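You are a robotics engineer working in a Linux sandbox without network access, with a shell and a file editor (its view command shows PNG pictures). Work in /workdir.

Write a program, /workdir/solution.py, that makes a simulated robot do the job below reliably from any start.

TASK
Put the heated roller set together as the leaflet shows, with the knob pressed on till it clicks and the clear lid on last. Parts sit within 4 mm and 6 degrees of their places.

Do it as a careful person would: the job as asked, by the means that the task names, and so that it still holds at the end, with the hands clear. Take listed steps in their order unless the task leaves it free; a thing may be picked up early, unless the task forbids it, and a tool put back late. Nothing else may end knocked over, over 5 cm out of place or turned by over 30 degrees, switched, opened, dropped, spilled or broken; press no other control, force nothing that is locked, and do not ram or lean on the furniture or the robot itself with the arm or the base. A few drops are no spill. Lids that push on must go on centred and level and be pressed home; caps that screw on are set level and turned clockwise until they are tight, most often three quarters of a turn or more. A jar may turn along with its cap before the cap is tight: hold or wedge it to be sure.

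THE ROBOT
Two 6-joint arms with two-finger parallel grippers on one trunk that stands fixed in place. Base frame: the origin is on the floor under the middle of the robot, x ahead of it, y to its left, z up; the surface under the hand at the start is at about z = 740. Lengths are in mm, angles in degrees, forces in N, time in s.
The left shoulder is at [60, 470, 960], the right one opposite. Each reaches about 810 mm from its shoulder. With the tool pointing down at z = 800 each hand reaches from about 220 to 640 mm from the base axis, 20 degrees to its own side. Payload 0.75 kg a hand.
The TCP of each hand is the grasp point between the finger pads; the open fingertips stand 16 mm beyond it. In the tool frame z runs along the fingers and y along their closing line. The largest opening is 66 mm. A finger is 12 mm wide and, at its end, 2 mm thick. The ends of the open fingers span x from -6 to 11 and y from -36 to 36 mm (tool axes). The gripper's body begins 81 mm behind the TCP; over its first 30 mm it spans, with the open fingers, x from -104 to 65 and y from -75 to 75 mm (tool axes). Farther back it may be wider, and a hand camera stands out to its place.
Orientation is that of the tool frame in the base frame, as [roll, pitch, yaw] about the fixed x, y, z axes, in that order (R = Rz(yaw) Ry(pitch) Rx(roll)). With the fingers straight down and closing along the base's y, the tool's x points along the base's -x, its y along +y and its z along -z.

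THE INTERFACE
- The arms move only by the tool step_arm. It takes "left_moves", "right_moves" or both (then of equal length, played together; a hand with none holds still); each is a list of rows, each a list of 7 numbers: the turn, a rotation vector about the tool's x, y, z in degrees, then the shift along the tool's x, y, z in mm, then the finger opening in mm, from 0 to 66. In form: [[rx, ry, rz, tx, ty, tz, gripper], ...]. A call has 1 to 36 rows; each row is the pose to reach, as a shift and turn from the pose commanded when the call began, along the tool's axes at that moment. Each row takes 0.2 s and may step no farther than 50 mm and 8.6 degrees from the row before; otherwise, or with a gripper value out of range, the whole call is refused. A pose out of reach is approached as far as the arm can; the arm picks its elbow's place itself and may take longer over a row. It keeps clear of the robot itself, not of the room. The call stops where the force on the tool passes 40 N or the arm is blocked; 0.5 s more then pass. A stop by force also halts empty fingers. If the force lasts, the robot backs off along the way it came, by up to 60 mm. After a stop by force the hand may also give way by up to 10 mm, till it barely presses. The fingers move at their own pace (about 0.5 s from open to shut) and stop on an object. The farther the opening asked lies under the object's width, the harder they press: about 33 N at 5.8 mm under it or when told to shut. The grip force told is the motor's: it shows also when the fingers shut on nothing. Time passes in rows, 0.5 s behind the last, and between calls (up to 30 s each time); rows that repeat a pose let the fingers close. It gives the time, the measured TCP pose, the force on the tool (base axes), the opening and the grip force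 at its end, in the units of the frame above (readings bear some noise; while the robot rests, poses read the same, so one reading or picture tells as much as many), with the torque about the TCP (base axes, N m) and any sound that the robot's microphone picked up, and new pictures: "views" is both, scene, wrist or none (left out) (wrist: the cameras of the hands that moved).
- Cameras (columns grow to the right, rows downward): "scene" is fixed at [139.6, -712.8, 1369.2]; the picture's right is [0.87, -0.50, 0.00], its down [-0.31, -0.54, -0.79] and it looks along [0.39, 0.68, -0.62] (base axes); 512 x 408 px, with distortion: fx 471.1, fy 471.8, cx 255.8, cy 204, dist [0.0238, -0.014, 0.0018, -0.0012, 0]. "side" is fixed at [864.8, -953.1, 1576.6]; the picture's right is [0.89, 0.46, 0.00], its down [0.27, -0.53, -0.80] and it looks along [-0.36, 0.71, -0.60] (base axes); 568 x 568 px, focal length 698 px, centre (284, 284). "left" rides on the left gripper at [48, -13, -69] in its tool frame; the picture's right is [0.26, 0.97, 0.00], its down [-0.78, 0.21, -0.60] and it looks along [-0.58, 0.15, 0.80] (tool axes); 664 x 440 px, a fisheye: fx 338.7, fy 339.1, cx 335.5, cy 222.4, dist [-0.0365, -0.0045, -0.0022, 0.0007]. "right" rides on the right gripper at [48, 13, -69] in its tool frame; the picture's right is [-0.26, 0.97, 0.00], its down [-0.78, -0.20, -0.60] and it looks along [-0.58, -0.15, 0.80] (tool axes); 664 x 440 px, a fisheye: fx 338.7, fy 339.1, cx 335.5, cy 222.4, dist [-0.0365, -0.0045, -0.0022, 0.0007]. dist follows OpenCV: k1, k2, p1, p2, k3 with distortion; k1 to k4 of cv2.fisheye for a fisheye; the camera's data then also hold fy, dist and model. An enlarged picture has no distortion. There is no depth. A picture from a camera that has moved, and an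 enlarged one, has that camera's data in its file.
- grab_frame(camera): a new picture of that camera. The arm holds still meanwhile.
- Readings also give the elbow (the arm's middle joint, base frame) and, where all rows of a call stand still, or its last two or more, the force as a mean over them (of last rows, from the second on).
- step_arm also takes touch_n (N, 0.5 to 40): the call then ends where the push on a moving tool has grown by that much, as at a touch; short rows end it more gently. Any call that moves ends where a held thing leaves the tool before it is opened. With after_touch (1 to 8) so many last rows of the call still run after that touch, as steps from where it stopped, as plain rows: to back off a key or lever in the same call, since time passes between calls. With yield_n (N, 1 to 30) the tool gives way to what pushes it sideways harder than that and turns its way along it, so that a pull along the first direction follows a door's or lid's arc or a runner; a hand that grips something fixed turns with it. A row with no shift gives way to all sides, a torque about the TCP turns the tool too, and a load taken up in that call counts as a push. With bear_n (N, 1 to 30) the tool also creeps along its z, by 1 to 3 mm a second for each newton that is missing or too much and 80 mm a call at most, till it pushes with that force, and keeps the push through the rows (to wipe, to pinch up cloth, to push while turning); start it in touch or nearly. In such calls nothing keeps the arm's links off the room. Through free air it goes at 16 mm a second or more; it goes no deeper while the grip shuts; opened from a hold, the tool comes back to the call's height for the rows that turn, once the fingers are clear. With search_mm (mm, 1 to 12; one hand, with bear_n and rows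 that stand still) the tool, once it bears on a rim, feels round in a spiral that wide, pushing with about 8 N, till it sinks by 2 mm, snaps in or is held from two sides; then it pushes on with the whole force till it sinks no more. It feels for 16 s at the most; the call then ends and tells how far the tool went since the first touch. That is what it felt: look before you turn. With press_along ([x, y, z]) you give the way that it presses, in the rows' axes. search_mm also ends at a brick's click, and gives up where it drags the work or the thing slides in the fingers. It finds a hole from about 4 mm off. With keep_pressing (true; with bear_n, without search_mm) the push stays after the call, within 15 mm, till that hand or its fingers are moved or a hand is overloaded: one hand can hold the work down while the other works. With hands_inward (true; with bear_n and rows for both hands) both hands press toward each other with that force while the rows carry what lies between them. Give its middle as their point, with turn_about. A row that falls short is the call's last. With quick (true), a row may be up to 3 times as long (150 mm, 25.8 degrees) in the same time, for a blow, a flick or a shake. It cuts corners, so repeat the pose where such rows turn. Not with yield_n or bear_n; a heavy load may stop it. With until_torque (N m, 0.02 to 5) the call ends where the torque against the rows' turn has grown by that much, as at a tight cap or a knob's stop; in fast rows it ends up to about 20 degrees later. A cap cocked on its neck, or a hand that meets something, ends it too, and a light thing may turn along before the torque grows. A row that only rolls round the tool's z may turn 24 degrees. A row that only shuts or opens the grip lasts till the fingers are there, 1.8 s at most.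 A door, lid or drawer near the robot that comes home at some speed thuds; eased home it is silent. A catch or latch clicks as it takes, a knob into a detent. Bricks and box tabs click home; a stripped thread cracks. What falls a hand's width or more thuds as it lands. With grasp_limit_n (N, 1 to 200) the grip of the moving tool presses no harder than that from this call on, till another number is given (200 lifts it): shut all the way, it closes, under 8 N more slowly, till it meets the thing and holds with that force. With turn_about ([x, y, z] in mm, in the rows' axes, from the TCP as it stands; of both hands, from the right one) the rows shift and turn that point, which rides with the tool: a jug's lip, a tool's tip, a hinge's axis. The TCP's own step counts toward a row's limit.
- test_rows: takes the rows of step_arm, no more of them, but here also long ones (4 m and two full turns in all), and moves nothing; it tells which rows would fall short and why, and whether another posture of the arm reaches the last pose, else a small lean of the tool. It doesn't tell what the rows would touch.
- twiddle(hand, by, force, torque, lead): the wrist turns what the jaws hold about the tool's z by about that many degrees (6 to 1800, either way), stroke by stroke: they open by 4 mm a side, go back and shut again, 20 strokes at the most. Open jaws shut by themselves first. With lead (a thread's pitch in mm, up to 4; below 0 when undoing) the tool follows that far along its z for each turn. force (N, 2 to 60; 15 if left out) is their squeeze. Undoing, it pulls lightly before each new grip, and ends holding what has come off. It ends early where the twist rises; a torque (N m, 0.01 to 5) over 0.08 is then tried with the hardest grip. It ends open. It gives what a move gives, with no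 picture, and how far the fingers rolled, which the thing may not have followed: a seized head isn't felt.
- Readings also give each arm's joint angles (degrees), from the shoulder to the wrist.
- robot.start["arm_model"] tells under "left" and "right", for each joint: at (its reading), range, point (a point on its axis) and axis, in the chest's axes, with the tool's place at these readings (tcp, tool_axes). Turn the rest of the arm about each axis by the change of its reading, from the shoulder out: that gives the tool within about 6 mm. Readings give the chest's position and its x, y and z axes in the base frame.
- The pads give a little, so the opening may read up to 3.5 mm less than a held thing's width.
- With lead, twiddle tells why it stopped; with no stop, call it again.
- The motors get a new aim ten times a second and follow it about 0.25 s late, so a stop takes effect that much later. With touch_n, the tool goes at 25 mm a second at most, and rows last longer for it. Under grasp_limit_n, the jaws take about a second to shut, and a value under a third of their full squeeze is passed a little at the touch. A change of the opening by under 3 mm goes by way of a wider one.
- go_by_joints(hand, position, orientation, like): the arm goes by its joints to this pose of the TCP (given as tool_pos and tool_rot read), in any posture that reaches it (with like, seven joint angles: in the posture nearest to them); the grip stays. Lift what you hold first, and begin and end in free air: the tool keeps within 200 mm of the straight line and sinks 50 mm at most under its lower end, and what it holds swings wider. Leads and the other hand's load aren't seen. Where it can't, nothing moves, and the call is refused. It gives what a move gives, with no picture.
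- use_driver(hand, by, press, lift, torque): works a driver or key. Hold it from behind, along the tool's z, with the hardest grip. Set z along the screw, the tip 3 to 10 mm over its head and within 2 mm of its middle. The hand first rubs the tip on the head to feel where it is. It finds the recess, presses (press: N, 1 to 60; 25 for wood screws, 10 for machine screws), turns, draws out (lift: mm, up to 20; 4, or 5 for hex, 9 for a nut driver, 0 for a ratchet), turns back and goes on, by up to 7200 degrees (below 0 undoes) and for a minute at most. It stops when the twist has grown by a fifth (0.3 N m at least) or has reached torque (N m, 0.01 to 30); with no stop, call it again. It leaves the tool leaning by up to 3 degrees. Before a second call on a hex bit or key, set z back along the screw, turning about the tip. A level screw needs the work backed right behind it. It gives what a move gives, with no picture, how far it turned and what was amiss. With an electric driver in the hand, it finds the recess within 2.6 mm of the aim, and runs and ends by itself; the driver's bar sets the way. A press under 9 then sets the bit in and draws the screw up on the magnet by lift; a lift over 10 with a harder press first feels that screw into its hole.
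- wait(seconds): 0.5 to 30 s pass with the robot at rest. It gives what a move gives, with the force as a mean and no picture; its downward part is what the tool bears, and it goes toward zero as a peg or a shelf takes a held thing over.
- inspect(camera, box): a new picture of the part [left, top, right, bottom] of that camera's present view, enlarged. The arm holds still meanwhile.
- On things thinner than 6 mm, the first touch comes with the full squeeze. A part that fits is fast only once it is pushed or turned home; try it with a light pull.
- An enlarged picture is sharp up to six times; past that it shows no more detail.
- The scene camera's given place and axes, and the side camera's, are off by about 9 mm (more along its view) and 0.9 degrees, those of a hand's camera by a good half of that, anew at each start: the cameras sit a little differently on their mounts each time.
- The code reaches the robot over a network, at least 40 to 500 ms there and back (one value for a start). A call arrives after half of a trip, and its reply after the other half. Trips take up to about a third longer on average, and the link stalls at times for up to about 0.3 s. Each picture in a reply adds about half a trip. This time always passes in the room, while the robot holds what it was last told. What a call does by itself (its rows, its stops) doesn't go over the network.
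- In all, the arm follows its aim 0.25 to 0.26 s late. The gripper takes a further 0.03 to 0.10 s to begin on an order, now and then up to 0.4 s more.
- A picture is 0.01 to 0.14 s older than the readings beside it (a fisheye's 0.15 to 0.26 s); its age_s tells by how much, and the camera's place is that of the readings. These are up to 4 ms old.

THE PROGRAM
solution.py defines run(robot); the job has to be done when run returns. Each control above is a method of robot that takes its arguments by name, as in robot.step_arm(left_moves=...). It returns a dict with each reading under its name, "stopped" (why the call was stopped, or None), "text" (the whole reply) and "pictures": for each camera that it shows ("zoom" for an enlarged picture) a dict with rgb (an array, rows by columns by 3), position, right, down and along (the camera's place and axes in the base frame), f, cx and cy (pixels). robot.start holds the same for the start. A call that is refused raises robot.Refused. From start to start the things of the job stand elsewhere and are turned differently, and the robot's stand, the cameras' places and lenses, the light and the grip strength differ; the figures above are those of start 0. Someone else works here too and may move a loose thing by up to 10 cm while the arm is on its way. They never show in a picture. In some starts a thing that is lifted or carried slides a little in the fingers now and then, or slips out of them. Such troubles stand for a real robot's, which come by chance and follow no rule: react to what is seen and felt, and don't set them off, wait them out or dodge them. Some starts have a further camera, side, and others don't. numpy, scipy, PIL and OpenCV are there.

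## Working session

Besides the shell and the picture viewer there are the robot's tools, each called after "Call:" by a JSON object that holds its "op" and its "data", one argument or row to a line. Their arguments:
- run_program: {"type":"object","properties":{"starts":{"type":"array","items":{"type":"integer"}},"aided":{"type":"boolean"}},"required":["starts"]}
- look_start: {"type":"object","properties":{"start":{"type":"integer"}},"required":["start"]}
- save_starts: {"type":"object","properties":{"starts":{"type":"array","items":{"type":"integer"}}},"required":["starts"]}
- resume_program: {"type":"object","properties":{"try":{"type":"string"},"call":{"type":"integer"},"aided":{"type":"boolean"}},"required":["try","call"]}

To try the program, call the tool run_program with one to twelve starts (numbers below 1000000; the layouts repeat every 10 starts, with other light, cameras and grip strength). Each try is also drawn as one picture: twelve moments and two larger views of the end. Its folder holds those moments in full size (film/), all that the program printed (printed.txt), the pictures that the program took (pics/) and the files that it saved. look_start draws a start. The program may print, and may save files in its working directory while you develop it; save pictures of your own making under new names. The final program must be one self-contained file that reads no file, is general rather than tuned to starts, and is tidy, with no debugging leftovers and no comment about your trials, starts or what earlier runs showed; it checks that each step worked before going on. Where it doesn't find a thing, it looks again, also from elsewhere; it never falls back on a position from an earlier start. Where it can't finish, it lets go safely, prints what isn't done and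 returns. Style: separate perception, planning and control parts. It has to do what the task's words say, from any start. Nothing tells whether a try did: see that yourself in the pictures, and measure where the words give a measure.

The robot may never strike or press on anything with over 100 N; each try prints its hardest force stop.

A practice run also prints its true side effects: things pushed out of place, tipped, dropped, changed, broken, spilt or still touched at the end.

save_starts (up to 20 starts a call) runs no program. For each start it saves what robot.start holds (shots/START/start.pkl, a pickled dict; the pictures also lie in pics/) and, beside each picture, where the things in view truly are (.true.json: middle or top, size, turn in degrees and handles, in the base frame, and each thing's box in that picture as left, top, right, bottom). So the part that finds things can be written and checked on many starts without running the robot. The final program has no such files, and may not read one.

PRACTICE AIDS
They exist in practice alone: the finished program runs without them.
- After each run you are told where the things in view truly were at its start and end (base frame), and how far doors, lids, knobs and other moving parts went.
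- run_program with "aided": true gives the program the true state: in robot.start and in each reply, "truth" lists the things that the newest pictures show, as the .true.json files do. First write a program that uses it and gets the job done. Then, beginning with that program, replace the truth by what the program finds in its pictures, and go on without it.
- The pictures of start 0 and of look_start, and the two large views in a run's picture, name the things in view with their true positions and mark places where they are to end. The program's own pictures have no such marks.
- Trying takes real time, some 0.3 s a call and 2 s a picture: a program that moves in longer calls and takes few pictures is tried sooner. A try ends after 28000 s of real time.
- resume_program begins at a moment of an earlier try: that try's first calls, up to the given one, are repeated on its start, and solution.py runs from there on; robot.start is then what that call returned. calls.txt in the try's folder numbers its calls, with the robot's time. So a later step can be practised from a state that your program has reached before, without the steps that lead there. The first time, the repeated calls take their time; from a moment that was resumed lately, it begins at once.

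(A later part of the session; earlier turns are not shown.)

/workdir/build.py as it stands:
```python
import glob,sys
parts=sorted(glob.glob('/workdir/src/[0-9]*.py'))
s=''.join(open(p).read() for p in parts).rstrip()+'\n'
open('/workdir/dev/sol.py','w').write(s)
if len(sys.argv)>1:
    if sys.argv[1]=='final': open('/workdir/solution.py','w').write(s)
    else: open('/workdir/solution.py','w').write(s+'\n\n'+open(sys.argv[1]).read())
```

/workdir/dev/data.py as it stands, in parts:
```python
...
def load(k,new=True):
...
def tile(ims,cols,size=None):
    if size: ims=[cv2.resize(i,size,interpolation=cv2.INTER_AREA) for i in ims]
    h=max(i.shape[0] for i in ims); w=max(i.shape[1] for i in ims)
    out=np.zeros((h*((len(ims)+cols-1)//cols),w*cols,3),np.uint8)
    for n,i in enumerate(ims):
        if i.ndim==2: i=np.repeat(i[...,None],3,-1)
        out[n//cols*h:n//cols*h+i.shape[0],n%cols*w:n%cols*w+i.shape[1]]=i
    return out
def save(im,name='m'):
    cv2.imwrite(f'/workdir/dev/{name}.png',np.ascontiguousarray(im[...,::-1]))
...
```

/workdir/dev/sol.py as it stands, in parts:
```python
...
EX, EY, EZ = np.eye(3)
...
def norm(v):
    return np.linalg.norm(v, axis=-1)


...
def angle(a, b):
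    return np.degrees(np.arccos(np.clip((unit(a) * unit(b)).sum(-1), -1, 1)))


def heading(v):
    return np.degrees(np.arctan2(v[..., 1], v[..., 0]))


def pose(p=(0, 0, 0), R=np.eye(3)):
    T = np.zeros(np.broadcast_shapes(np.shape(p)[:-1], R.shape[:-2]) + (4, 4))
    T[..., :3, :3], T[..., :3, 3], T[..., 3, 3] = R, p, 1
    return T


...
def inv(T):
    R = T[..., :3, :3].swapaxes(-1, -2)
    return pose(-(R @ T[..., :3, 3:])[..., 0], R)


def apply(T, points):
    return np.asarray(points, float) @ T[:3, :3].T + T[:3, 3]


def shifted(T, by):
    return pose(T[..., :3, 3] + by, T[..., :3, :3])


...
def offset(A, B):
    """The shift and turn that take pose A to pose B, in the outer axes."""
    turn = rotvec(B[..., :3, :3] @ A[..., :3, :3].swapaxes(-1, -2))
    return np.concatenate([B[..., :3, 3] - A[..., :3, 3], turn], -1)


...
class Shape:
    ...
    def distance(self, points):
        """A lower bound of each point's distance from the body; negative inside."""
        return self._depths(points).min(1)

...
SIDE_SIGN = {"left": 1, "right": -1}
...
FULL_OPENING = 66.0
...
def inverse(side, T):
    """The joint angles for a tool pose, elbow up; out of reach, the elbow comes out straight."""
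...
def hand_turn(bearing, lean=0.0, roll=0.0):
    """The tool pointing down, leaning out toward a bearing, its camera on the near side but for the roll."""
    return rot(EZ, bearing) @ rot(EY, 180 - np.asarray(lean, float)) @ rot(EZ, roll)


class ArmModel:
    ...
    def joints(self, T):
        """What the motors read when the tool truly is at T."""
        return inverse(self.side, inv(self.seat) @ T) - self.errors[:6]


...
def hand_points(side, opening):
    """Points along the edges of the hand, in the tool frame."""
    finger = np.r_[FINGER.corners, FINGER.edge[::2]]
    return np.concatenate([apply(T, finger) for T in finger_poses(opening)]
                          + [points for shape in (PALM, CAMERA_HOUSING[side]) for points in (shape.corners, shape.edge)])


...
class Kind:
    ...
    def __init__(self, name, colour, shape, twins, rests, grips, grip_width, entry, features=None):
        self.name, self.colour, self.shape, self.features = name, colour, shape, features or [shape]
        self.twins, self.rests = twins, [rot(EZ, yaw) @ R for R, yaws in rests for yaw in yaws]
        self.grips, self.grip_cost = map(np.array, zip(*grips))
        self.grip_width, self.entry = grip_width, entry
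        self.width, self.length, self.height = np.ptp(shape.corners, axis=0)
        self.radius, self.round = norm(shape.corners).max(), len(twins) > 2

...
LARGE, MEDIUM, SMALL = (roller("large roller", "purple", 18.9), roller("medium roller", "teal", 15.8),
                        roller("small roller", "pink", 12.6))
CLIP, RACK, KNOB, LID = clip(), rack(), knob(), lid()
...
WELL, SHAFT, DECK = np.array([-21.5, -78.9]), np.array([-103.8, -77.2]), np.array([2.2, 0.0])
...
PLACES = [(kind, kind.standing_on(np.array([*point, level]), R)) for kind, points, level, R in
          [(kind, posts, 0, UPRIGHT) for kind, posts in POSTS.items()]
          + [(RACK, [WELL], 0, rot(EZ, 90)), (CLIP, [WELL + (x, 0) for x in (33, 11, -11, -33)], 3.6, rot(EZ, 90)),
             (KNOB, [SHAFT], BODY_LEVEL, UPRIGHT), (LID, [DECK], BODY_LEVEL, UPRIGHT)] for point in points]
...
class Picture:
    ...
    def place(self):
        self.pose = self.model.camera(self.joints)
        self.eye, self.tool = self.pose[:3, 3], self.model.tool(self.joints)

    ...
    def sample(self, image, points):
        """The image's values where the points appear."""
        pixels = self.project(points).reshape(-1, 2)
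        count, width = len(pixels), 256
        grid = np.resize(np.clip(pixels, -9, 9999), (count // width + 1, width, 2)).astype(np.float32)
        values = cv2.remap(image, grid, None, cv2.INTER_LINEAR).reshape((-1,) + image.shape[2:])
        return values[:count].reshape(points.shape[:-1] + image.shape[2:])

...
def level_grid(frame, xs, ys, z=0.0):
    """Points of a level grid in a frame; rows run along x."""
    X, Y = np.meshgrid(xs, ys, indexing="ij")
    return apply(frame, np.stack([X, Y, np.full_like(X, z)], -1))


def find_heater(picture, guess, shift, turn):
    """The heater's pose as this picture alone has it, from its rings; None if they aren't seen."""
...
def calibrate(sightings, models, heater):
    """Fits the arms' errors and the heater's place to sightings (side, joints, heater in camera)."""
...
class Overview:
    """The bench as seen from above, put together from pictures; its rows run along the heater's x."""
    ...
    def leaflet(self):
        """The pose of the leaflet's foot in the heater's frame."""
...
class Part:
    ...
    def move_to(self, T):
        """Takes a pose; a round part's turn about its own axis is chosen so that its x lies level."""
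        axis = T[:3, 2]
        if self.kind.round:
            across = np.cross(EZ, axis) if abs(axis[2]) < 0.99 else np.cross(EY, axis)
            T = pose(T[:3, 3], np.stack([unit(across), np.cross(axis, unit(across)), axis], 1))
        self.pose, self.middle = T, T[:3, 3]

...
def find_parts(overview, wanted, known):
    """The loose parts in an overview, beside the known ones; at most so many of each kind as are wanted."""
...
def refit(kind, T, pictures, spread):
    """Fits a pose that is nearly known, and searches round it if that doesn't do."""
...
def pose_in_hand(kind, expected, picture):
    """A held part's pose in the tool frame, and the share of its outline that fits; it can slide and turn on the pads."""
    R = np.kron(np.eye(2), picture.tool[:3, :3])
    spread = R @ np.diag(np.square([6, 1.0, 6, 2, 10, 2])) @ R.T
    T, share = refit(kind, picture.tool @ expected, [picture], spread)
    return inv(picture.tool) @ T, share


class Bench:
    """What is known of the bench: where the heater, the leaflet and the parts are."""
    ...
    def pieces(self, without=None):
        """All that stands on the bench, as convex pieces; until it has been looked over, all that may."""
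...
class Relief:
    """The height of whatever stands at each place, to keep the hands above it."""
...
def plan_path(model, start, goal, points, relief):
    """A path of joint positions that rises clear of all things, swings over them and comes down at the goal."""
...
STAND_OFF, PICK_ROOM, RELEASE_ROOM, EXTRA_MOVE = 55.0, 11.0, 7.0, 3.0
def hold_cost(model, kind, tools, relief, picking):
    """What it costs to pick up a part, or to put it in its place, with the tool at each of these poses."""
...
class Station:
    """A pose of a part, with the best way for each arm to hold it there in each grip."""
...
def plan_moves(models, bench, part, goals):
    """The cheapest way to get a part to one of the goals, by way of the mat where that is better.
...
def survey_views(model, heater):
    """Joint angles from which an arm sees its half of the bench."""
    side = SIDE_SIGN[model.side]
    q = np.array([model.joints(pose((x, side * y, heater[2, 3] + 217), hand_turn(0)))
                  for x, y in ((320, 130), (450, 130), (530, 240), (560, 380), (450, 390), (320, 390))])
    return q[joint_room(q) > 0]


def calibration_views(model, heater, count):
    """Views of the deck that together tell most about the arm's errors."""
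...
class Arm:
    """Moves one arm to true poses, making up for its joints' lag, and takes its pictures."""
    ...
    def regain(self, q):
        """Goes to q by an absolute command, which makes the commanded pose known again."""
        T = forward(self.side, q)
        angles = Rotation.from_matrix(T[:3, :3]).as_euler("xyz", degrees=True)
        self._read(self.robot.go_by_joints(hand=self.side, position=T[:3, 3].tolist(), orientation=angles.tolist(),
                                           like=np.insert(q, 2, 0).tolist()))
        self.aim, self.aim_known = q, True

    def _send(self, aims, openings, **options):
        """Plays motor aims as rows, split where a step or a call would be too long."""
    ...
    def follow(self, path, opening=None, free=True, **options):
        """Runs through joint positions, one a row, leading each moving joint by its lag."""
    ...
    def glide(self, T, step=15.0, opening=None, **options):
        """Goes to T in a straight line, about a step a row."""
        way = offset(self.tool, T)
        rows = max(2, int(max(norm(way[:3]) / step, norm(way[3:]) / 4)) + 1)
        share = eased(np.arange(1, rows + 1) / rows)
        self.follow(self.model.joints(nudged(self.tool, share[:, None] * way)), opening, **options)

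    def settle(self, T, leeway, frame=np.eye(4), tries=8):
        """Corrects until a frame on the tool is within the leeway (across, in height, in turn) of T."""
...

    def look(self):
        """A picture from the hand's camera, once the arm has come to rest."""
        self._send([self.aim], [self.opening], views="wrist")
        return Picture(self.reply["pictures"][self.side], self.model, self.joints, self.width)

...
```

View /workdir/start0/pics/000_side.png

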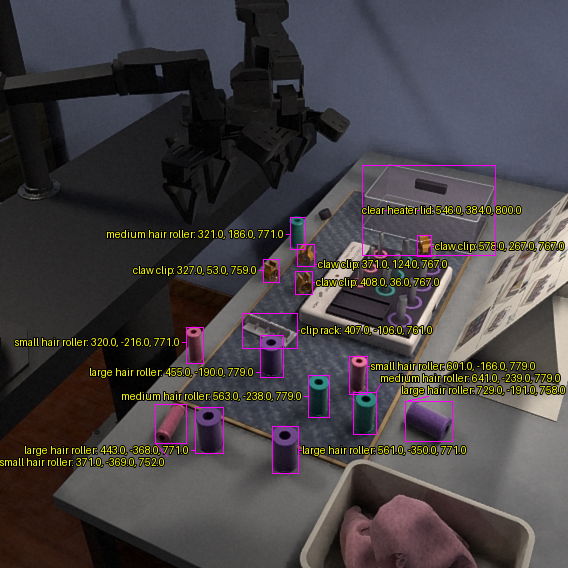

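```bash
cd /workdir && python3 - <<'E'
import re
s=open('src/70_control.py').read()
s=s.replace('''    def look(self):''','''    def set_opening(self, opening):
        self._send([self.aim], [opening])

    def look(self):''')
open('src/70_control.py','w').write(s)
s=open('src/30_things.py').read()
s=s.replace('''        self.grips, self.grip_cost = map(np.array, zip(*grips))
''','''        body = np.concatenate([hand_points(side, grip_width) for side in SIDE_SIGN])
        body = body[body[:, 2] < -30]
        self.grips, self.grip_cost = map(np.array, zip(*[grip for grip in grips if shape.distance(apply(grip[0], body)).min() > 3]))
''')
open('src/30_things.py','w').write(s)
E
cat > src/80_job.py <<'E'
# ======================================================================================
# The job
# ======================================================================================

class Setback(Exception):
    """A step didn't go as planned; the job goes on from what is seen afterwards."""


class Job:
    """Decides what to do next from what is known of the bench, does it and checks it."""

    def __init__(self, robot):
        self.arms = [Arm(robot, side) for side in SIDE_SIGN]
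        self.models = [arm.model for arm in self.arms]
        self.bench = Bench(pose((560, 60, 793)))
        self.out, self.held, self.in_hand = set(self.arms), None, None

    # Getting about

    def relief(self):
        return Relief(self.bench.pieces(without=self.held))

    def travel(self, arm, q, opening=None):
        """Takes an arm over all things to these joint angles, with the other arm out of the way."""
        for other in self.out - {arm}:
            self.park(other)
        self.swing(arm, q, opening)
        self.out.add(arm)

    def swing(self, arm, q, opening=None):
        points = hand_points(arm.side, max(arm.width, opening or 0))
        if self.held:
            points = np.r_[points, apply(self.in_hand, self.held.kind.shape.edge)]
        path = plan_path(arm.model, arm.joints, q, points, self.relief())
        if opening is not None:
            arm.follow(path[:len(path) // 2])
            path = path[len(path) // 2:]
        arm.follow(path, opening)

    def park(self, arm):
        self.swing(arm, inverse(arm.side, pose((280, 420 * SIDE_SIGN[arm.side], 1050), hand_turn(0))))
        self.out.discard(arm)

    # Looking

    def get_bearings(self):
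        """Finds the heater, and measures both arms against it."""
        for arm in self.arms:
            arm.regain(arm.joints)
        sightings, pictures, models = [], [], {model.side: model for model in self.models}

        def sight(arm, q, shift, turn):
            self.travel(arm, q)
            pictures.append(arm.look())
            T = find_heater(pictures[-1], self.bench.heater, shift, turn)
            if T is not None:
                sightings.append((arm.side, arm.joints, inv(pictures[-1].pose) @ T))
                self.bench.heater = calibrate(sightings, models, self.bench.heater)

        sight(self.arms[0], inverse("left", pose((400, 100, 1040), hand_turn(0))), 120, 30)
        for arm in self.arms:
            for q in calibration_views(arm.model, self.bench.heater, 10):
                sight(arm, q, 50, 6)
            pictures += self.survey(arm)
        for picture in pictures:
            picture.place()
        overview = Overview(pictures, self.bench.heater)
        self.bench.leaflet = overview.leaflet()
        self.bench.parts = find_parts(overview, self.missing(), [])

    def survey(self, arm):
        pictures = []
        for q in survey_views(arm.model, self.bench.heater):
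            self.travel(arm, q, FULL_OPENING)
            pictures.append(arm.look())
        return pictures

    def missing(self):
        """How many parts of each kind aren't known of."""
        return {kind: sum(k is kind for k, _ in PLACES) - sum(part.kind is kind for part in self.bench.parts)
                for kind in (LARGE, MEDIUM, SMALL, CLIP, RACK, LID, KNOB)}

    # Handling

    def pick(self, arm, part, tool):
        kind = part.kind
        self.travel(arm, arm.model.joints(tool @ pose(-STAND_OFF * EZ)), kind.grip_width + PICK_ROOM)
        before = part.pose
        T, share = refit(kind, before, [arm.look()], (8, 8, 1.5, 4, 4, 12))
        print("pick", part, arm.side, "lean %.0f" % angle(tool[:3, 2], -EZ), offset(before, T), "%.2f" % share)
        if share < 0.5:
            raise Setback("%s isn't there" % part)
        tool = T @ inv(before) @ tool
        part.move_to(T)
        arm.glide(tool @ pose(-22 * EZ))
        arm.settle(tool @ pose(-22 * EZ), (1.5, 1.5, 1.5))
        arm.glide(tool, 8)
        arm.settle(tool, (1.0, 1.2, 1.5), tries=3)
        arm.set_opening(0)
        print("  width %.1f" % arm.width, offset(tool, arm.tool))
        if abs(arm.width - kind.grip_width + 1) > 5:
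            raise Setback("the fingers missed %s" % part)
        self.held, self.in_hand = part, inv(arm.tool) @ T
        arm.glide(shifted(arm.tool, 30 * EZ), free=False)
        self.check_hold(arm)

    def check_hold(self, arm):
        T, share = pose_in_hand(self.held.kind, self.in_hand, arm.look())
        print("  hold", offset(self.in_hand, T), "%.2f w %.1f" % (share, arm.width))
        self.in_hand = T

    def put(self, arm, target, entry):
        part, kind = self.held, self.held.kind
        options = target @ kind.twins
        cost = hold_cost(arm.model, kind, options @ inv(self.in_hand), self.relief(), False)
        target = options[cost.argmin()]
        foot = shifted(target, EZ * (kind.shape.corners @ target[2, :3]).min())
        self.travel(arm, arm.model.joints(shifted(target, EZ * (entry + 12)) @ inv(self.in_hand)))
        self.check_hold(arm)
        frame = self.in_hand @ inv(target) @ foot
        for height in (entry + 3, entry - 6, 1.0):
            if height < 1:
                continue
            arm.glide(shifted(foot, EZ * height) @ inv(frame), 8, free=height > entry)
            if height > entry:
                arm.settle(shifted(foot, EZ * height), (0.5, 1.5, 0.8), frame)
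            print("  at %.0f" % height, offset(shifted(foot, EZ * height), arm.tool @ frame), arm.force, "cost %.1f" % cost.min())
        arm.set_opening(kind.grip_width + RELEASE_ROOM)
        part.move_to(target)
        self.held = None
        arm.glide(shifted(arm.tool, 45 * EZ), 10, free=False)
        T, share = refit(kind, target, [arm.look()], (5, 5, 5, 5, 5, 8))
        print("  left", offset(target, T), "%.2f" % share)

    def fill(self, index):
        kind, T = PLACES[index]
        goal = Station(self.models, kind, self.bench.heater @ T, self.relief(), False)
        for _ in range(4):
            loose = [part for part in self.bench.parts if part.kind is kind and part.place is None]
            (cost, move), part = min(((plan_moves(self.models, self.bench, part, [goal]), part) for part in loose), key=lambda o: o[0][0])
            if not np.isfinite(cost):
                raise Setback("no way")
            k, tool, end = move
            self.pick(self.arms[k], part, tool)
            self.put(self.arms[k], end.pose, kind.entry if end is goal else 3)
            if end is goal:
                part.place = index
                return


def run(robot):
    job = Job(robot)
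    job.get_bearings()
    for index in range(len(PLACES)):
        try:
            job.fill(index)
        except (Setback, Stopped) as trouble:
            print(index, trouble)
            if str(trouble) != "no way":
                break
E
cat > dev/d1.py <<'E'
np.set_printoptions(suppress=True,precision=1,linewidth=200)
_gb=Job.get_bearings
def gb(self):
    _gb(self)
    print('heater',self.bench.heater[:3,3],heading(self.bench.heater[:3,0]).round(1),self.arms[0].reply['clock'])
    print('; '.join('%s t%.0f %.2f'%(p,angle(p.pose[:3,2],EZ),p.share) for p in self.bench.parts))
Job.get_bearings=gb
E
python3 build.py dev/d1.py && cd dev && python3 -c "
from sol import *
for k in (LARGE,MEDIUM,SMALL,CLIP,RACK,KNOB,LID): print(k.name,len(k.grips),[int(round(angle(g[:3,2],-EZ))) for g in k.grips][:24])"
```

```text
large roller 64 [0, 0, 12, 12, 22, 22, 30, 30, 38, 38, 45, 45, 51, 51, 57, 57, 63, 63, 69, 69, 0, 0, 12, 12]
medium roller 64 [0, 0, 12, 12, 22, 22, 30, 30, 38, 38, 45, 45, 51, 51, 57, 57, 63, 63, 69, 69, 0, 0, 12, 12]
small roller 64 [0, 0, 12, 12, 22, 22, 30, 30, 38, 38, 45, 45, 51, 51, 57, 57, 63, 63, 69, 69, 0, 0, 12, 12]
clip 66 [0, 0, 12, 12, 22, 22, 30, 30, 38, 38, 45, 45, 51, 51, 57, 57, 63, 63, 69, 69, 90, 90, 0, 0]
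rack 32 [0, 0, 12, 12, 22, 22, 30, 30, 38, 38, 45, 45, 51, 51, 57, 57, 0, 0, 12, 12, 22, 22, 30, 30]
knob 46 [0, 0, 12, 12, 22, 22, 30, 30, 38, 38, 45, 45, 51, 51, 57, 57, 63, 63, 69, 69, 0, 0, 12, 12]
lid 66 [0, 0, 12, 12, 22, 22, 30, 30, 38, 38, 45, 45, 51, 51, 57, 0, 0, 12, 12, 22, 22, 30, 30, 38]
```

Call:
{"op": "run_program", "data": {
  "starts": [2]
}}

```text
start 2: the program ran to its end; ended at 1036 s after 543 calls; force stops 0; side effects: none; picture: runs/015_start2/film.png
truly, at the start (base frame, mm): large hair roller middle [328.0, -348.0, 771.0], turned -53.0 degrees; large hair roller middle [315.0, -124.0, 771.0], turned 48.0 degrees; large hair roller middle [397.0, -127.0, 779.0], turned -47.0 degrees; large hair roller middle [518.0, -157.0, 779.0], turned 168.0 degrees; medium hair roller middle [561.0, -386.0, 771.0], turned 136.0 degrees; medium hair roller middle [639.0, -198.0, 779.0], turned -106.0 degrees; medium hair roller middle [500.0, -234.0, 779.0], turned 34.0 degrees; small hair roller middle [389.0, -352.0, 771.0], turned -138.0 degrees; small hair roller middle [507.0, -101.0, 779.0], turned -144.0 degrees; small hair roller middle [605.0, -270.0, 779.0], turned 73.0 degrees; clip rack middle [344.0, 157.0, 761.0], turned -102.0 degrees; claw clip middle [303.0, 377.0, 759.0], turned 80.0 degrees; claw clip middle [353.0, 14.0, 767.0], turned 134.0 degrees; claw clip middle [311.0, -64.0, 759.0], turned 60.0 degrees; claw clip middle [321.0, 67.0, 759.0], turned 3.0 degrees; clear heater lid middle [567.0, 429.0, 800.0], turned -105.0 degrees
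truly, at the end (base frame, mm): large hair roller middle [620.0, 40.0, 824.0], turned 112.0 degrees; large hair roller middle [620.0, 156.0, 824.0], turned 96.0 degrees; large hair roller middle [621.0, 97.0, 824.0], turned 29.0 degrees; large hair roller middle [621.0, -19.0, 824.0], turned -126.0 degrees; medium hair roller middle [567.0, 158.0, 824.0], turned 177.0 degrees; medium hair roller middle [567.0, 53.0, 824.0], turned -53.0 degrees; medium hair roller middle [566.0, 105.0, 824.0], turned 32.0 degrees; small hair roller middle [517.0, 52.0, 824.0], turned 169.0 degrees; small hair roller middle [517.0, 159.0, 824.0], turned -107.0 degrees; small hair roller middle [517.0, 105.0, 824.0], turned 142.0 degrees; clip rack middle [556.0, -11.0, 810.0], turned -90.0 degrees; claw clip middle [527.0, -11.0, 821.0], turned -90.0 degrees; claw clip middle [549.0, -10.0, 823.0], turned -90.0 degrees; claw clip middle [394.0, 8.0, 762.0], turned -43.0 degrees; claw clip middle [572.0, -11.0, 825.0], turned -90.0 degrees; clear heater lid middle [569.0, 69.0, 836.0], turned 90.0 degrees
  at 26 [-1.1  0.2 -0.5  0.1  0.2 -0.2] [-1.3 -2.9 -0.7] cost 0.2
  at 16 [-0.4  0.7 -0.4  0.1  0.1  0.1] [-0.8  0.7  2.9] cost 0.2
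  at 1 [ 4.6  1.5 14.4  0.6 -1.4  0.2] [-1.4 -1.4  8.9] cost 0.2
  left [ 6.2 -1.5  8.8  0.1  5.6 -1.1] 0.43
pick clip at [350  15 767] left lean 46 [ 0.1 -1.   0.3  1.  -1.6  0.8] 0.91
  width 17.5 [ 0.9 -1.5  1.3 -0.2 -0.1  0.1]
  hold [-0.4  1.  -1.1  0.8  1.2 -0.5] 0.65 w 17.5
  hold [ 0.5  0.1 -0.4  1.2 -2.3 -0.8] 0.76 w 17.5
  at 26 [-0.1  0.1 -1.2  0.2 -0.  -0.1] [ 2.8 -2.9 -0.7] cost 0.5
  at 16 [ 0.6  0.3  1.6 -0.  -0.2  0.3] [-0.7  1.4  0.7] cost 0.5
  at 1 [ 4.1 -1.6 13.9 -0.5 -1.3  0.1] [-3.7  3.   8.4] cost 0.5
  left [-10.7  -3.4   0.4   1.7   0.2  -2.4] 0.31
pick clip at [300 379 760] left lean 2 [ 0.1 -0.4 -0.8  0.8  0.3  0.1] 0.84
  width 17.3 [ 0.6 -0.3 -1.1 -0.   0.1 -0. ]
  hold [-0.5 -0.2  0.1  0.1  0.3 -0.2] 0.92 w 17.3
  hold [ 0.6 -0.1 -1.4  0.3 -0.8 -0.2] 0.77 w 17.3
  at 6 [ 0.5 -0.5 -0.3 -0.  -0.1 -0.2] [-0.8  0.4 -0.9] cost 0.0
  at 1 [ 0.7 -0.1  0.7 -0.  -0.1 -0.1] [-1.3 -0.9  3. ] cost 0.0
  left [ 0.7 -0.5 -0.2 -0.9 -0.1 -0.5] 0.88
pick clip at [386  58 767] right lean 38 [ 0.2  0.3  0.3 -1.4  0.1 -1.5] 0.89
  width 17.5 [ 0.2  0.3 -0.2  0.2 -0.   0.2]
  hold [-0.8  0.2 -0.6 -0.7 -1.4  0.2] 0.84 w 17.5
  hold [ 0.2  0.   0.5 -0.2 -0.1 -0.4] 0.80 w 17.5
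  at 26 [ 0.2 -0.4 -1.  -0.2  0.  -0.1] [-0.2  0.1  0.2] cost 0.0
  at 16 [ 0.1 -0.5 -1.4 -0.2  0.1 -0.2] [0.7 0.2 0.2] cost 0.0
  at 1 [ 3.6  0.5 11.1  0.2 -1.  -0.1] [-3.  -2.3  9. ] cost 0.0
  left [14.7  0.1  5.  -0.5  4.4  0.7] 0.56
pick knob at [393 274 757] left lean 25 [-0.2 -1.5  0.1  1.1  0.4  0.8] 0.77
  width 25.5 [-0.2  0.5 -1.7  0.1 -0.2  0.2]
  hold [-3.2  0.8  4.3 -0.  10.1  0. ] 0.93 w 25.5
  hold [ 0.1  0.2 -0.   0.2  0.5 -0.1] 0.98 w 25.5
  at 13 [ 0.3  0.   0.7 -0.2 -0.2  0.1] [ 1.  -0.4  1.1] cost 0.0
  at 4 [ 0.5  0.2  0.6  0.1 -0.1  0. ] [-3.4  2.9  1.4] cost 0.0
  at 1 [ 1.7 -1.6  2.6 -0.3 -0.5 -0.2] [ 0.2 -0.3  2.5] cost 0.0
  left [ 0.9 -0.7 -2.4  0.4 -1.4  0. ] 0.76
pick lid at [564 431 800] left lean 51 [-0.5  1.9  0.7 -0.1 -0.   0.2] 0.80
  width 13.6 [-1.   1.4 -1.1  0.3  0.1  0.1]
  hold [ 0.2  1.  -0.5 -0.1 -0.1  0. ] 0.77 w 13.6
  hold [-0.5  0.6  0.6 -0.2  0.1  0.1] 0.85 w 13.6
  at 73 [ 0.   1.3 -1.9  0.3 -0.2 -0. ] [-1.  -0.7 -3.2] cost 0.0
  at 64 [-0.7  2.1 -4.7  0.4  0.1 -0. ] [-2.7  0.6 -3.5] cost 0.0
  at 1 [ 0.2 -1.2  0.8 -0.1 -0.2  0.1] [-0.3 -1.2 -1.5] cost 0.0
  left [ 0.3 -0.4 -0.9  0.3 -0.2  0.2] 0.73
```

```bash
cd /workdir && head -c 9000 runs/015_start2/printed.txt; ls runs/015_start2 runs/015_start2/film; ls runs/015_start2/pics | wc -l
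```

```text
heater [564.4  69.1 793.1] 0.0 104.0
large roller at [ 327 -347  772] t0 0.92; large roller at [ 313 -123  772] t0 0.89; large roller at [ 395 -126  780] t1 0.86; large roller at [ 516 -156  780] t1 0.85; medium roller at [ 559 -385  772] t1 0.91; medium roller at [ 498 -233  780] t1 0.91; medium roller at [ 637 -197  779] t1 0.87; small roller at [ 603 -269  780] t1 0.97; small roller at [ 505 -100  779] t0 0.97; small roller at [ 388 -351  771] t0 0.94; clip at [350  15 767] t1 0.96; clip at [309 -63 760] t2 0.95; clip at [300 379 760] t2 0.94; clip at [318  68 760] t0 0.89; rack at [341 158 763] t1 0.91; lid at [564 431 800] t0 0.86; knob at [393 274 757] t3 0.92
pick large roller at [ 313 -123  772] left lean 30 [-0.2 -0.7 -0.2 -0.5 -0.3 -3. ] 0.95
  width 36.9 [-1.  -1.   0.1  0.1 -0.  -0. ]
  hold [-0.2 -0.8  0.3  0.1  0.2 -0. ] 0.90 w 36.9
  hold [-0.1 -0.   0.1  0.1  0.  -0.1] 0.94 w 36.9
  at 53 [-0.2  0.4 -1.2  0.1  0.3  0.1] [ 1.5 -1.  -1. ] cost 0.0
  at 44 [-0.3  0.6  0.   0.1  0.2  0. ] [0.  0.3 0.7] cost 0.0
  at 1 [ 0.2  1.4 -1.   0.4  0.  -0.1] [0.9 0.4 0.4] cost 0.0
  left [ 0.4  1.   0.4  0.2 -0.2  0.8] 0.77
pick large roller at [ 395 -126  780] left lean 37 [ 0.2 -1.  -0.1 -0.5 -0.5  0.7] 0.92
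  width 36.0 [ 0.1 -0.2  1.3  0.2 -0.3 -0.1]
  hold [-1.7  0.6 -1.4  0.6  6.6 -0.5] 0.83 w 36.0
  hold [ 0.3  0.1  0.7 -0.1 -1.6  0.2] 0.94 w 35.9
  at 53 [ 0.  -0.4  0.  -0.  -0.2  0. ] [ 1.4 -1.7 -0.3] cost 0.6
  at 44 [-0.4 -0.  -0.9 -0.1  0.1 -0.1] [ 0.6 -0.5  1.1] cost 0.6
  at 1 [ 1.   0.6  1.6 -0.   0.1 -0.1] [0.9 0.6 1.8] cost 0.6
  left [ 1.1  0.1  0.4  0.2 -0.3  0.1] 0.91
pick large roller at [ 327 -347  772] right lean 63 [ 0.2  0.3  0.4 -0.9 -0.   1.1] 1.00
  width 36.9 [ 0.4  0.4  0.1  0.  -0.4 -0. ]
  hold [ 0.4  0.7 -0.3  0.2 -0.4 -0.1] 0.95 w 36.9
  hold [-0.4 -0.1  0.8 -0.1  0.8  0.4] 0.69 w 36.9
  at 53 [-0.2  0.3  1.   0.2  0.2 -0.2] [-2.8 -1.4  0.5] cost 1.9
  at 44 [-0.3 -0.2  0.5 -0.3 -0.   0.1] [ 0.2 -0.1  0.9] cost 1.9
  at 1 [ 0.5  0.7  3.8  0.2 -0.4  0.1] [-3.2 -1.8  2.3] cost 1.9
  left [-0.   0.7  0.1  0.5  0.   0.1] 0.96
pick large roller at [ 516 -156  780] right lean 50 [ 0.6  0.2 -0.7  0.2 -1.1 -4.8] 0.82
  width 35.5 [ 0.4  1.5  1.5  0.4  0.  -0. ]
  hold [-0.2  2.1 -0.3 -0.5  0.1  0.5] 0.84 w 35.5
  hold [ 0.7  0.1 -0.4  0.1 -0.2 -0.1] 0.73 w 35.5
  at 53 [ 0.2 -0.2  0.2 -0.3  0.1  0.2] [ 6.7  3.5 -1.3] cost 0.2
  at 44 [ 0.1 -0.5 -0.5 -0.1  0.1 -0.1] [1.  0.4 0.8] cost 0.2
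  at 1 [ 0.5 -0.4  0.3  0.1  0.  -0.3] [0.  0.4 0.6] cost 0.2
  left [ 0.4 -0.4  0.3  0.   0.   0.1] 0.88
pick medium roller at [ 559 -385  772] right lean 12 [-0.2  0.1 -0.3  0.3 -0.2  3.9] 0.92
  width 29.8 [-0.6  0.1 -1.7 -0.1  0.1  0.1]
  hold [ 0.2  0.7  0.1  0.2 -0.2 -0.1] 0.94 w 29.8
  hold [ 0.5  0.1 -0.4  0.1  0.2  0.1] 0.79 w 29.8
  at 6 [ 0.7  0.1  0.4 -0.  -0.2 -0. ] [ 0.6  0.7 -0.7] cost 0.0
  at 1 [-0.9 -0.3 -0.4 -0.1  0.2  0.1] [0.2 0.  3.2] cost 0.0
  left [-0.6  0.3  0.4 -0.   0.3 -0.8] 0.82
pick medium roller at [396 -12 779] left lean 12 [-0.1 -0.4  0.   0.   0.   0.7] 0.80
  width 29.9 [ 0.1 -0.2  1.   0.   0.  -0.3]
  hold [ 0.3  0.3 -0.2  0.  -0.1 -0.2] 0.78 w 29.9
  hold [ 0.  -0.2 -0.2  0.1 -0.3 -0.3] 0.91 w 29.9
  at 53 [-0.1 -0.2  0.1  0.1 -0.1 -0. ] [ 5.2 -3.3  0.3] cost 0.0
  at 44 [-0.2  0.8 -1.6 -0.   0.1  0.2] [-0.2 -0.6  0.7] cost 0.0
  at 1 [-0.2  0.1 -0.8 -0.1  0.   0.1] [ 0.2 -0.1  1.4] cost 0.0
  left [-1.5  0.9  1.9  1.3  2.   1.1] 0.67
pick medium roller at [ 498 -233  780] right lean 1 [-0.2 -0.6  0.2 -0.4 -0.2  0.1] 0.78
  width 30.4 [ 0.  -0.5 -1.6 -0.3  0.   0.3]
  hold [-0.   0.2  0.2 -0.1 -0.2  0. ] 0.77 w 30.4
  hold [ 0.1 -0.  -0.1 -0.   0.1  0. ] 0.83 w 30.4
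  at 6 [-0.4  0.1 -1.  -0.1  0.   0. ] [0.5 1.4 0.5] cost 0.0
  at 1 [-0.3  0.  -0.5 -0.1 -0.   0.1] [ 0.5 -0.4  3.1] cost 0.0
  left [ 0.1  0.2  0.4 -0.3  0.5 -0.3] 0.77
pick medium roller at [387 -62 779] left lean 22 [ 0.8 -0.5 -0.4 -0.   0.1  2. ] 0.77
  width 30.4 [-0.4  0.2  0.2  0.1  0.4 -0. ]
  hold [-0.4  0.1 -0.9  0.2 -0.1  0. ] 0.81 w 30.4
  hold [ 0.3 -0.2 -0.4 -0.  -0.2 -0. ] 0.91 w 30.4
  at 53 [-0.6 -0.2 -0.8  0.1  0.   0.2] [-1.   0.6 -1.1] cost 0.0
  at 44 [-0.4  0.3  0.4  0.   0.1  0.2] [-0.1 -0.7  0.6] cost 0.0
  at 1 [-0.3  0.1 -0.6  0.   0.3 -0.1] [0.7 0.3 0.1] cost 0.0
  left [-1.6  1.1  1.4  1.3  1.6 -1.5] 0.74
pick medium roller at [ 637 -197  779] right lean 51 [ 1.4 -0.2 -0.   0.5 -0.1 -7.3] 0.96
  width 29.6 [ 0.8  0.4  1.1 -0.1 -0.1  0.1]
  hold [ 0.1  1.1 -0.7 -0.3  0.6  0.3] 0.95 w 29.6
  hold [ 0.4  0.  -0.1  0.1  0.6 -0.2] 0.95 w 29.4
  at 53 [ 0.1  0.   0.4 -0.1  0.2  0.1] [-1.6 -1.8 -1.3] cost 0.5
  at 44 [-0.1 -0.2  2.1  0.  -0.1  0.1] [1.4 0.1 1. ] cost 0.5
  at 1 [ 0.2  0.8  3.3  0.5 -0.2  0.1] [1.9 2.  2.1] cost 0.5
  left [-0.4  0.7  0.5  0.3  0.4  0.1] 0.97
pick small roller at [ 505 -100  779] left lean 57 [ 1.7 -0.8  0.2 -0.1 -0.2 -6.5] 0.83
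  width 22.8 [ 0.1 -0.1  0.9 -0.1 -0.1 -0. ]
  hold [-0.1  0.4 -0.7 -0.   0.4  0.1] 0.98 w 22.8
  hold [ 0.6 -0.2 -0.4 -0.  -1.2  0.1] 0.86 w 22.8
  at 53 [-0.  -0.1 -0.1 -0.2  0.3  0.2] [ 0.3  0.4 -0.8] cost 0.0
  at 44 [ 0.2 -0.4 -1.3  0.2  0.2  0. ] [-0.3  0.   0.4] cost 0.0
  at 1 [ 0.1  0.2 -0.9  0.1  0.1 -0.1] [-1.3  1.5  1.5] cost 0.0
  left [ 0.9  0.4  0.4  0.2 -0.7 -0.3] 0.99
pick small roller at [ 603 -269  780] right lean 62 [ 0.8 -0.3 -0.4  0.6 -0.4  5.5] 0.99
  width 22.8 [ 0.8  0.  -0.1  0.1 -0.2  0.1]
  hold [-0.3  0.4  0.3  0.1 -0.4  0.1] 0.94 w 22.8
  hold [ 0.4  0.  -0.3  0.2 -0.2 -0.2] 0.91 w 22.8
  at 53 [ 0.2  0.3  1.5 -0.2  0.1  0. ] [-0.3 -1.8  0.4] cost 1.2
  at 44 [ 0.2 -0.5  0.7  0.1  0.1 -0.3] [0.5 0.2 1.4] cost 1.2
  at 1 [-0.4 -0.4  1.3  0.1  0.2 -0.3] [-1.7 -4.5  3. ] cost 1.2
  left [-0.2  0.2  0.6  0.2 -0.6  0.2] 0.97
pick small roller at [ 388 -351  771] right lean 45 [-0.3  0.2 -0.3 -0.1  0.3  0.3] 0.98
  width 23.5 [-0.1  0.1 -0.3  0.2  0.2 -0.3]
  hold [-0.4  0.4 -0.6  0.1  0.7 -0.1] 0.99 w 23.5
  hold [ 0.7  0.2 -0.2 -0.   0.3  0.1] 0.95 w 23.3
  at 53 [0.2 0.2 1.  0.  0.1 0. ] [-2.1 -2.9 -0.7] cost 0.0
  at 44 [ 0.5 -0.   0.3  0.2 -0.2 -0.3] [1.1 0.9 0.8] cost 0.0
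  at 1 [-0.  -0.2  1.8 -0.   0.  -0.2] [ 0.  -0.4  0.5] cost 0.0
  left [-0.6 -0.   0.6  0.3 -1.  -0.3] 0.98
pick rack at [341 158 763] left lean 37 [ 0.1 -0.9  0.5 -0.6 -1.5 -0.2] 0.92
  width 2.7 [ 0.6 -2.  -0.1 -0.4  0.2 -0. ]
  hold [-0.2 -1.4 -0.7  0.5  0.2 -0.7] 0.97 w 2.7
  hold [ 0.3 -0.1  0.  -0.7  0.3  0.5] 0.97 w 2.7
  at 8 [ 0.5 -2.3  2.8 -0.3 -0.1 -0.1] [ 4.2 -6.6 -1.5] cost 2.9
  at 1 [ 2.5 -1.5  7.8 -0.4 -0.6 -0.2] [-2.  2.  5.] cost 2.9
  left [-0.1 -1.6  5.   0.5 -4.6 -0.4] 0.92
pick clip at [309 -63 760] right lean 58 [ 0.5 -0.7 -0.4  1.2 -0.6 -0.3] 0.92
  width 17.5 [ 0.2  0.2  1.2  0.1 -0.2 -0.1]
  hold [-0.3 -0.8 -0.8  0.9  2.7 -1.7] 0.87 w 17.3
  hold [ 0.  -0.1  0.9  0.9 -1.4 -0.4] 0.93 w 17.5
  at 26 [ 0.7  1.3  3.5  0.  -0.4  0.2] [-0.7 -1.   4.8] cost 0.2
  at 16 [ 2.6  1.4 12.5 -0.  -1.   0.1] [-4.6 -4.8  9.5] cost 0.2
  at 1 [ 6.9  3.4 27.7  0.5 -2.6  0.3] [-5.6 -4.1 15.9] cost 0.2
  left [-2.1 -9.8 -0.2 -0.1 -1.1  4.3] 0.23
pick clip at [318  68 760] right lean 45 [-0.5 -0.4 -0.5 -1.9 -0.3 -0.7] 0.90
  width 17.5 [ 0.5  0.1 -0.7 -0.2 -0.2  0.2]
  hold [-1.1 -0.3  1.  -0.1 -0.4  0.9] 0.67 w 17.5
  hold [ 0.5  0.2 -0.1 -0.4 -1.4 -0.7] 0.86 w 17.5
  at 26 [-1.1  0.2 -0.5  0.1  0.2 -0.2] [-1.3 -2.9 -0.7] cost 0.2
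  at 16 [-0.4  0.7 -0.4  0.1  0.1  0.1] [-0.8  0.7  2.9] cost 0.2
  at 1 [ 4.6  1.5 14.4  0.6 -1.4  0.2] [-1.4 -1.4  8.9] cost 0.2
  left [ 6.2 -1.5  8.8  0.1  5.6 -1.1] 0.43
pick clip at [350  15 767] left lean 46 [ 0.1 -1.   0.3  1.  -1.6  0.8] 0.91
  width 17.5 [ 0.9 -1.5  1.3 -0.2 -0.1  0.1]
  hold [-0.4  1.  -1.1  0.8  1.2 -0.5] 0.65 w 17.5
  hold [ 0.5  0.1 -0.4  1.2 -2.3 -0.8] 0.76 w 17.5
  at 26 [-0.1  0.1 -1.2  0.2 -0.  -0.1] [ 2.8 -2.9 -0.7] cost 0.5
  at 16 [ 0.6  0.3  1.6 -0.  -0.2  0.3] [-0.7  1.4  0.7] cost 0.5
  at 1 [ 4.1 -1.6 13.9 -0.5 -1.3  0.1] [-3.7  3.   8.4] cost 0.5
  left [-10.7  -3.4   0.4   1.7   0.2  -2.4] 0.31
pick clip at [300 379 760] left lean 2 [ 0.1 -0.4 -0.8  0.8  0.3  0.1] 0.84
  width 17.3 [ 0.6 -0.3 -1.1 -0.   0.1 -0. ]
  hold [-0.5 -0.2  0.1  0.1  0.3 -0.2] 0.92 w 17.3
  hold [ 0.6 -0.1 -1.4  0.3 -0.8 -0.2] 0.77 w 17.3
  at 6 [ 0.5 -0.5 -0.3 -0.  -0.1 -0.2] [-0.8  0.4 -0.9] cost 0.0
  at 1 [ 0.7 -0.1  0.7 -0.  -0.1 -0.1] [-1.3 -0.9  3. ] cost 0.0
  left [ 0.7 -0.5 -0.2 -0.9 -0.1 -0.5] 0.88
pick clip at [386  58 767] right lean 38 [ 0.2  0.3  0.3 -1.4  0.1 -1.5] 0.89
  width 17.5 [ 0.2  0.3 -0.2  0.2 -0.   0.2]
  hold [-0.8  0.2 -0.6 -0.7 -1.4  0.2] 0.84 w 17.5
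  hold [ 0.2  0.   0.5 -0.2 -0.1 -0.4] 0.80 w 17.5
  at 26 [ 0.2 -0.4 -1.  -0.2  0.  -0.1] [-0.2  0.1  0.2] cost 0.0
  at 16 [ 0.1 -0.5 -1.4 -0.2  0.1 -0.2] [0.7 0.2 0.2] cost 0.0
  at 1 [ 3.6  0.5 11.1  0.2 -1.  -0.1] [-3.  -2.3  9. ] cost 0.0
  left [14.7  0.1  5.  -0.5  4.4  0.7] 0.56
pick knob at [393 274 757] left lean 25 [-0.2 -1.5  0.1  1.1  0.4  0.8] 0.77
  width 25.5 [-0.2  0.5 -1.7  0.1 -0.2  0.2]
  hold runs/015_start2:
calls.txt
film
film.png
pics
printed.txt
solution.py

runs/015_start2/film:
00_0s.png
01_45s.png
02_72s.png
03_112s.png
04_164s.png
05_252s.png
06_320s.png
07_450s.png
08_619s.png
09_808s.png
10_900s.png
11_1036s.png
234
```

View /workdir/runs/015_start2/film.png

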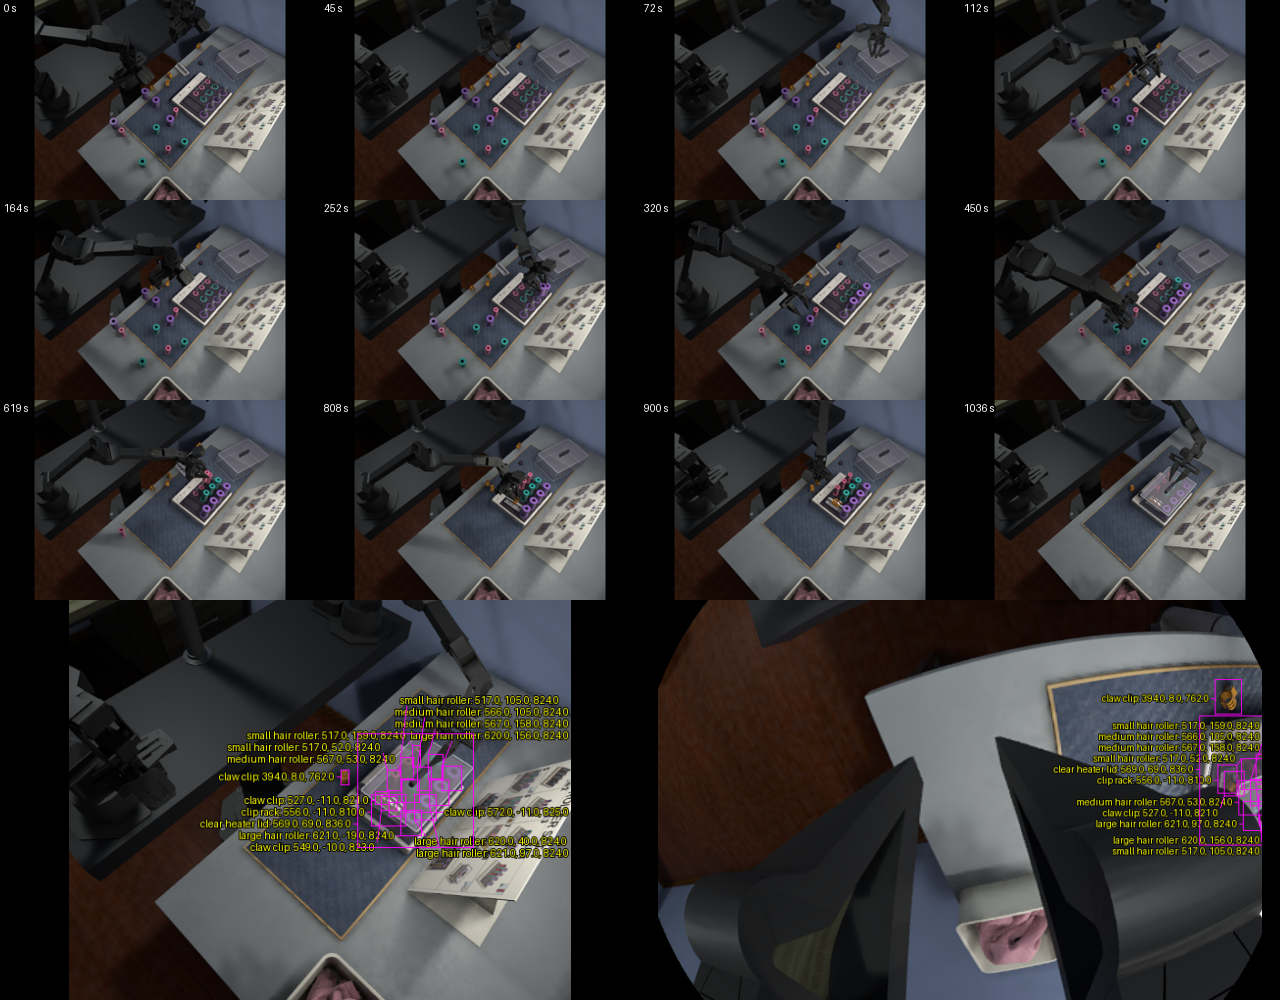

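```bash
cd /workdir && ls runs/015_start2/pics | tail -64 | tr '\n' ' '; grep -n "" runs/015_start2/calls.txt | sed -n '385,400p' | cut -c1-220
```

```text
401_left.json 401_left.png 407_left.json 407_left.png 409_left.json 409_left.png 422_left.json 422_left.png 427_right.json 427_right.png 437_right.json 437_right.png 440_right.json 440_right.png 455_right.json 455_right.png 458_right.json 458_right.png 463_right.json 463_right.png 465_right.json 465_right.png 480_right.json 480_right.png 484_left.json 484_left.png 492_left.json 492_left.png 496_left.json 496_left.png 505_left.json 505_left.png 508_left.json 508_left.png 513_left.json 513_left.png 515_left.json 515_left.png 529_left.json 529_left.png 533_right.json 533_right.png 539_right.json 539_right.png 541_right.json 541_right.png 549_right.json 549_right.png 554_left.json 554_left.png 559_left.json 559_left.png 562_left.json 562_left.png 568_left.json 568_left.png 571_left.json 571_left.png 579_left.json 579_left.png 582_left.json 582_left.png 596_left.json 596_left.png 385:385 734.9 s step_arm
386:386 736.1 s step_arm
387:387 737.2 s step_arm
388:388 738.4 s step_arm
389:389 739.7 s step_arm
390:390 740.7 s step_arm
391:391 748.8 s step_arm
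392:392 755.1 s step_arm
393:393 756.1 s step_arm
394:394 757.4 s step_arm
395:395 758.5 s step_arm
396:396 759.8 s step_arm
397:397 761.0 s step_arm
398:398 762.1 s step_arm
399:399 763.3 s step_arm
400:400 764.4 s step_arm
```

```bash
cd /workdir/dev && df -h /workdir | tail -1 && cat > w1.py <<'E'
from data import *
D=load(2); H=D['H']; P=[p for p in D['P'] if p.tag=='cal']
c=apply(H,[*WELL,0]); P=sorted(P,key=lambda p:norm(p.eye-c))[:6]
ims=[]
for p in P:
    xs=np.arange(-90,50,0.25); ys=np.arange(-120,-40,0.25)
    g=level_grid(H,xs,ys,5.5); im=p.sample(p.rgb,g).transpose(1,0,2)[::-1].copy()
    im=(255*(im/255.)**0.55).astype(np.uint8).copy()
    for x in range(-80,50,10): cv2.line(im,(int((x+90)*4),0),(int((x+90)*4),8),(0,255,0),1); cv2.putText(im,str(x),(int((x+90)*4)-10,20),0,0.35,(0,255,0))
    for y in range(-110,-40,10): r=int((-40-y)*4)-1; cv2.line(im,(0,r),(8,r),(0,255,0),1); cv2.putText(im,str(y),(10,r+3),0,0.35,(0,255,0))
    for x,y in [(WELL[0]+a*45.8,WELL[1]+b*20.5) for a in (1,-1) for b in (1,-1)]: cv2.circle(im,(int((x+90)*4),int((-40-y)*4)-1),2,(255,0,0),-1)
    cv2.putText(im,str(apply(inv(H),p.eye).round()),(100,310),0,0.45,(255,255,0)); ims.append(im)
save(tile(ims,2))
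E
python3 w1.py
```

```text
/dev/vda        252G  2.6G   79G   4% /
```

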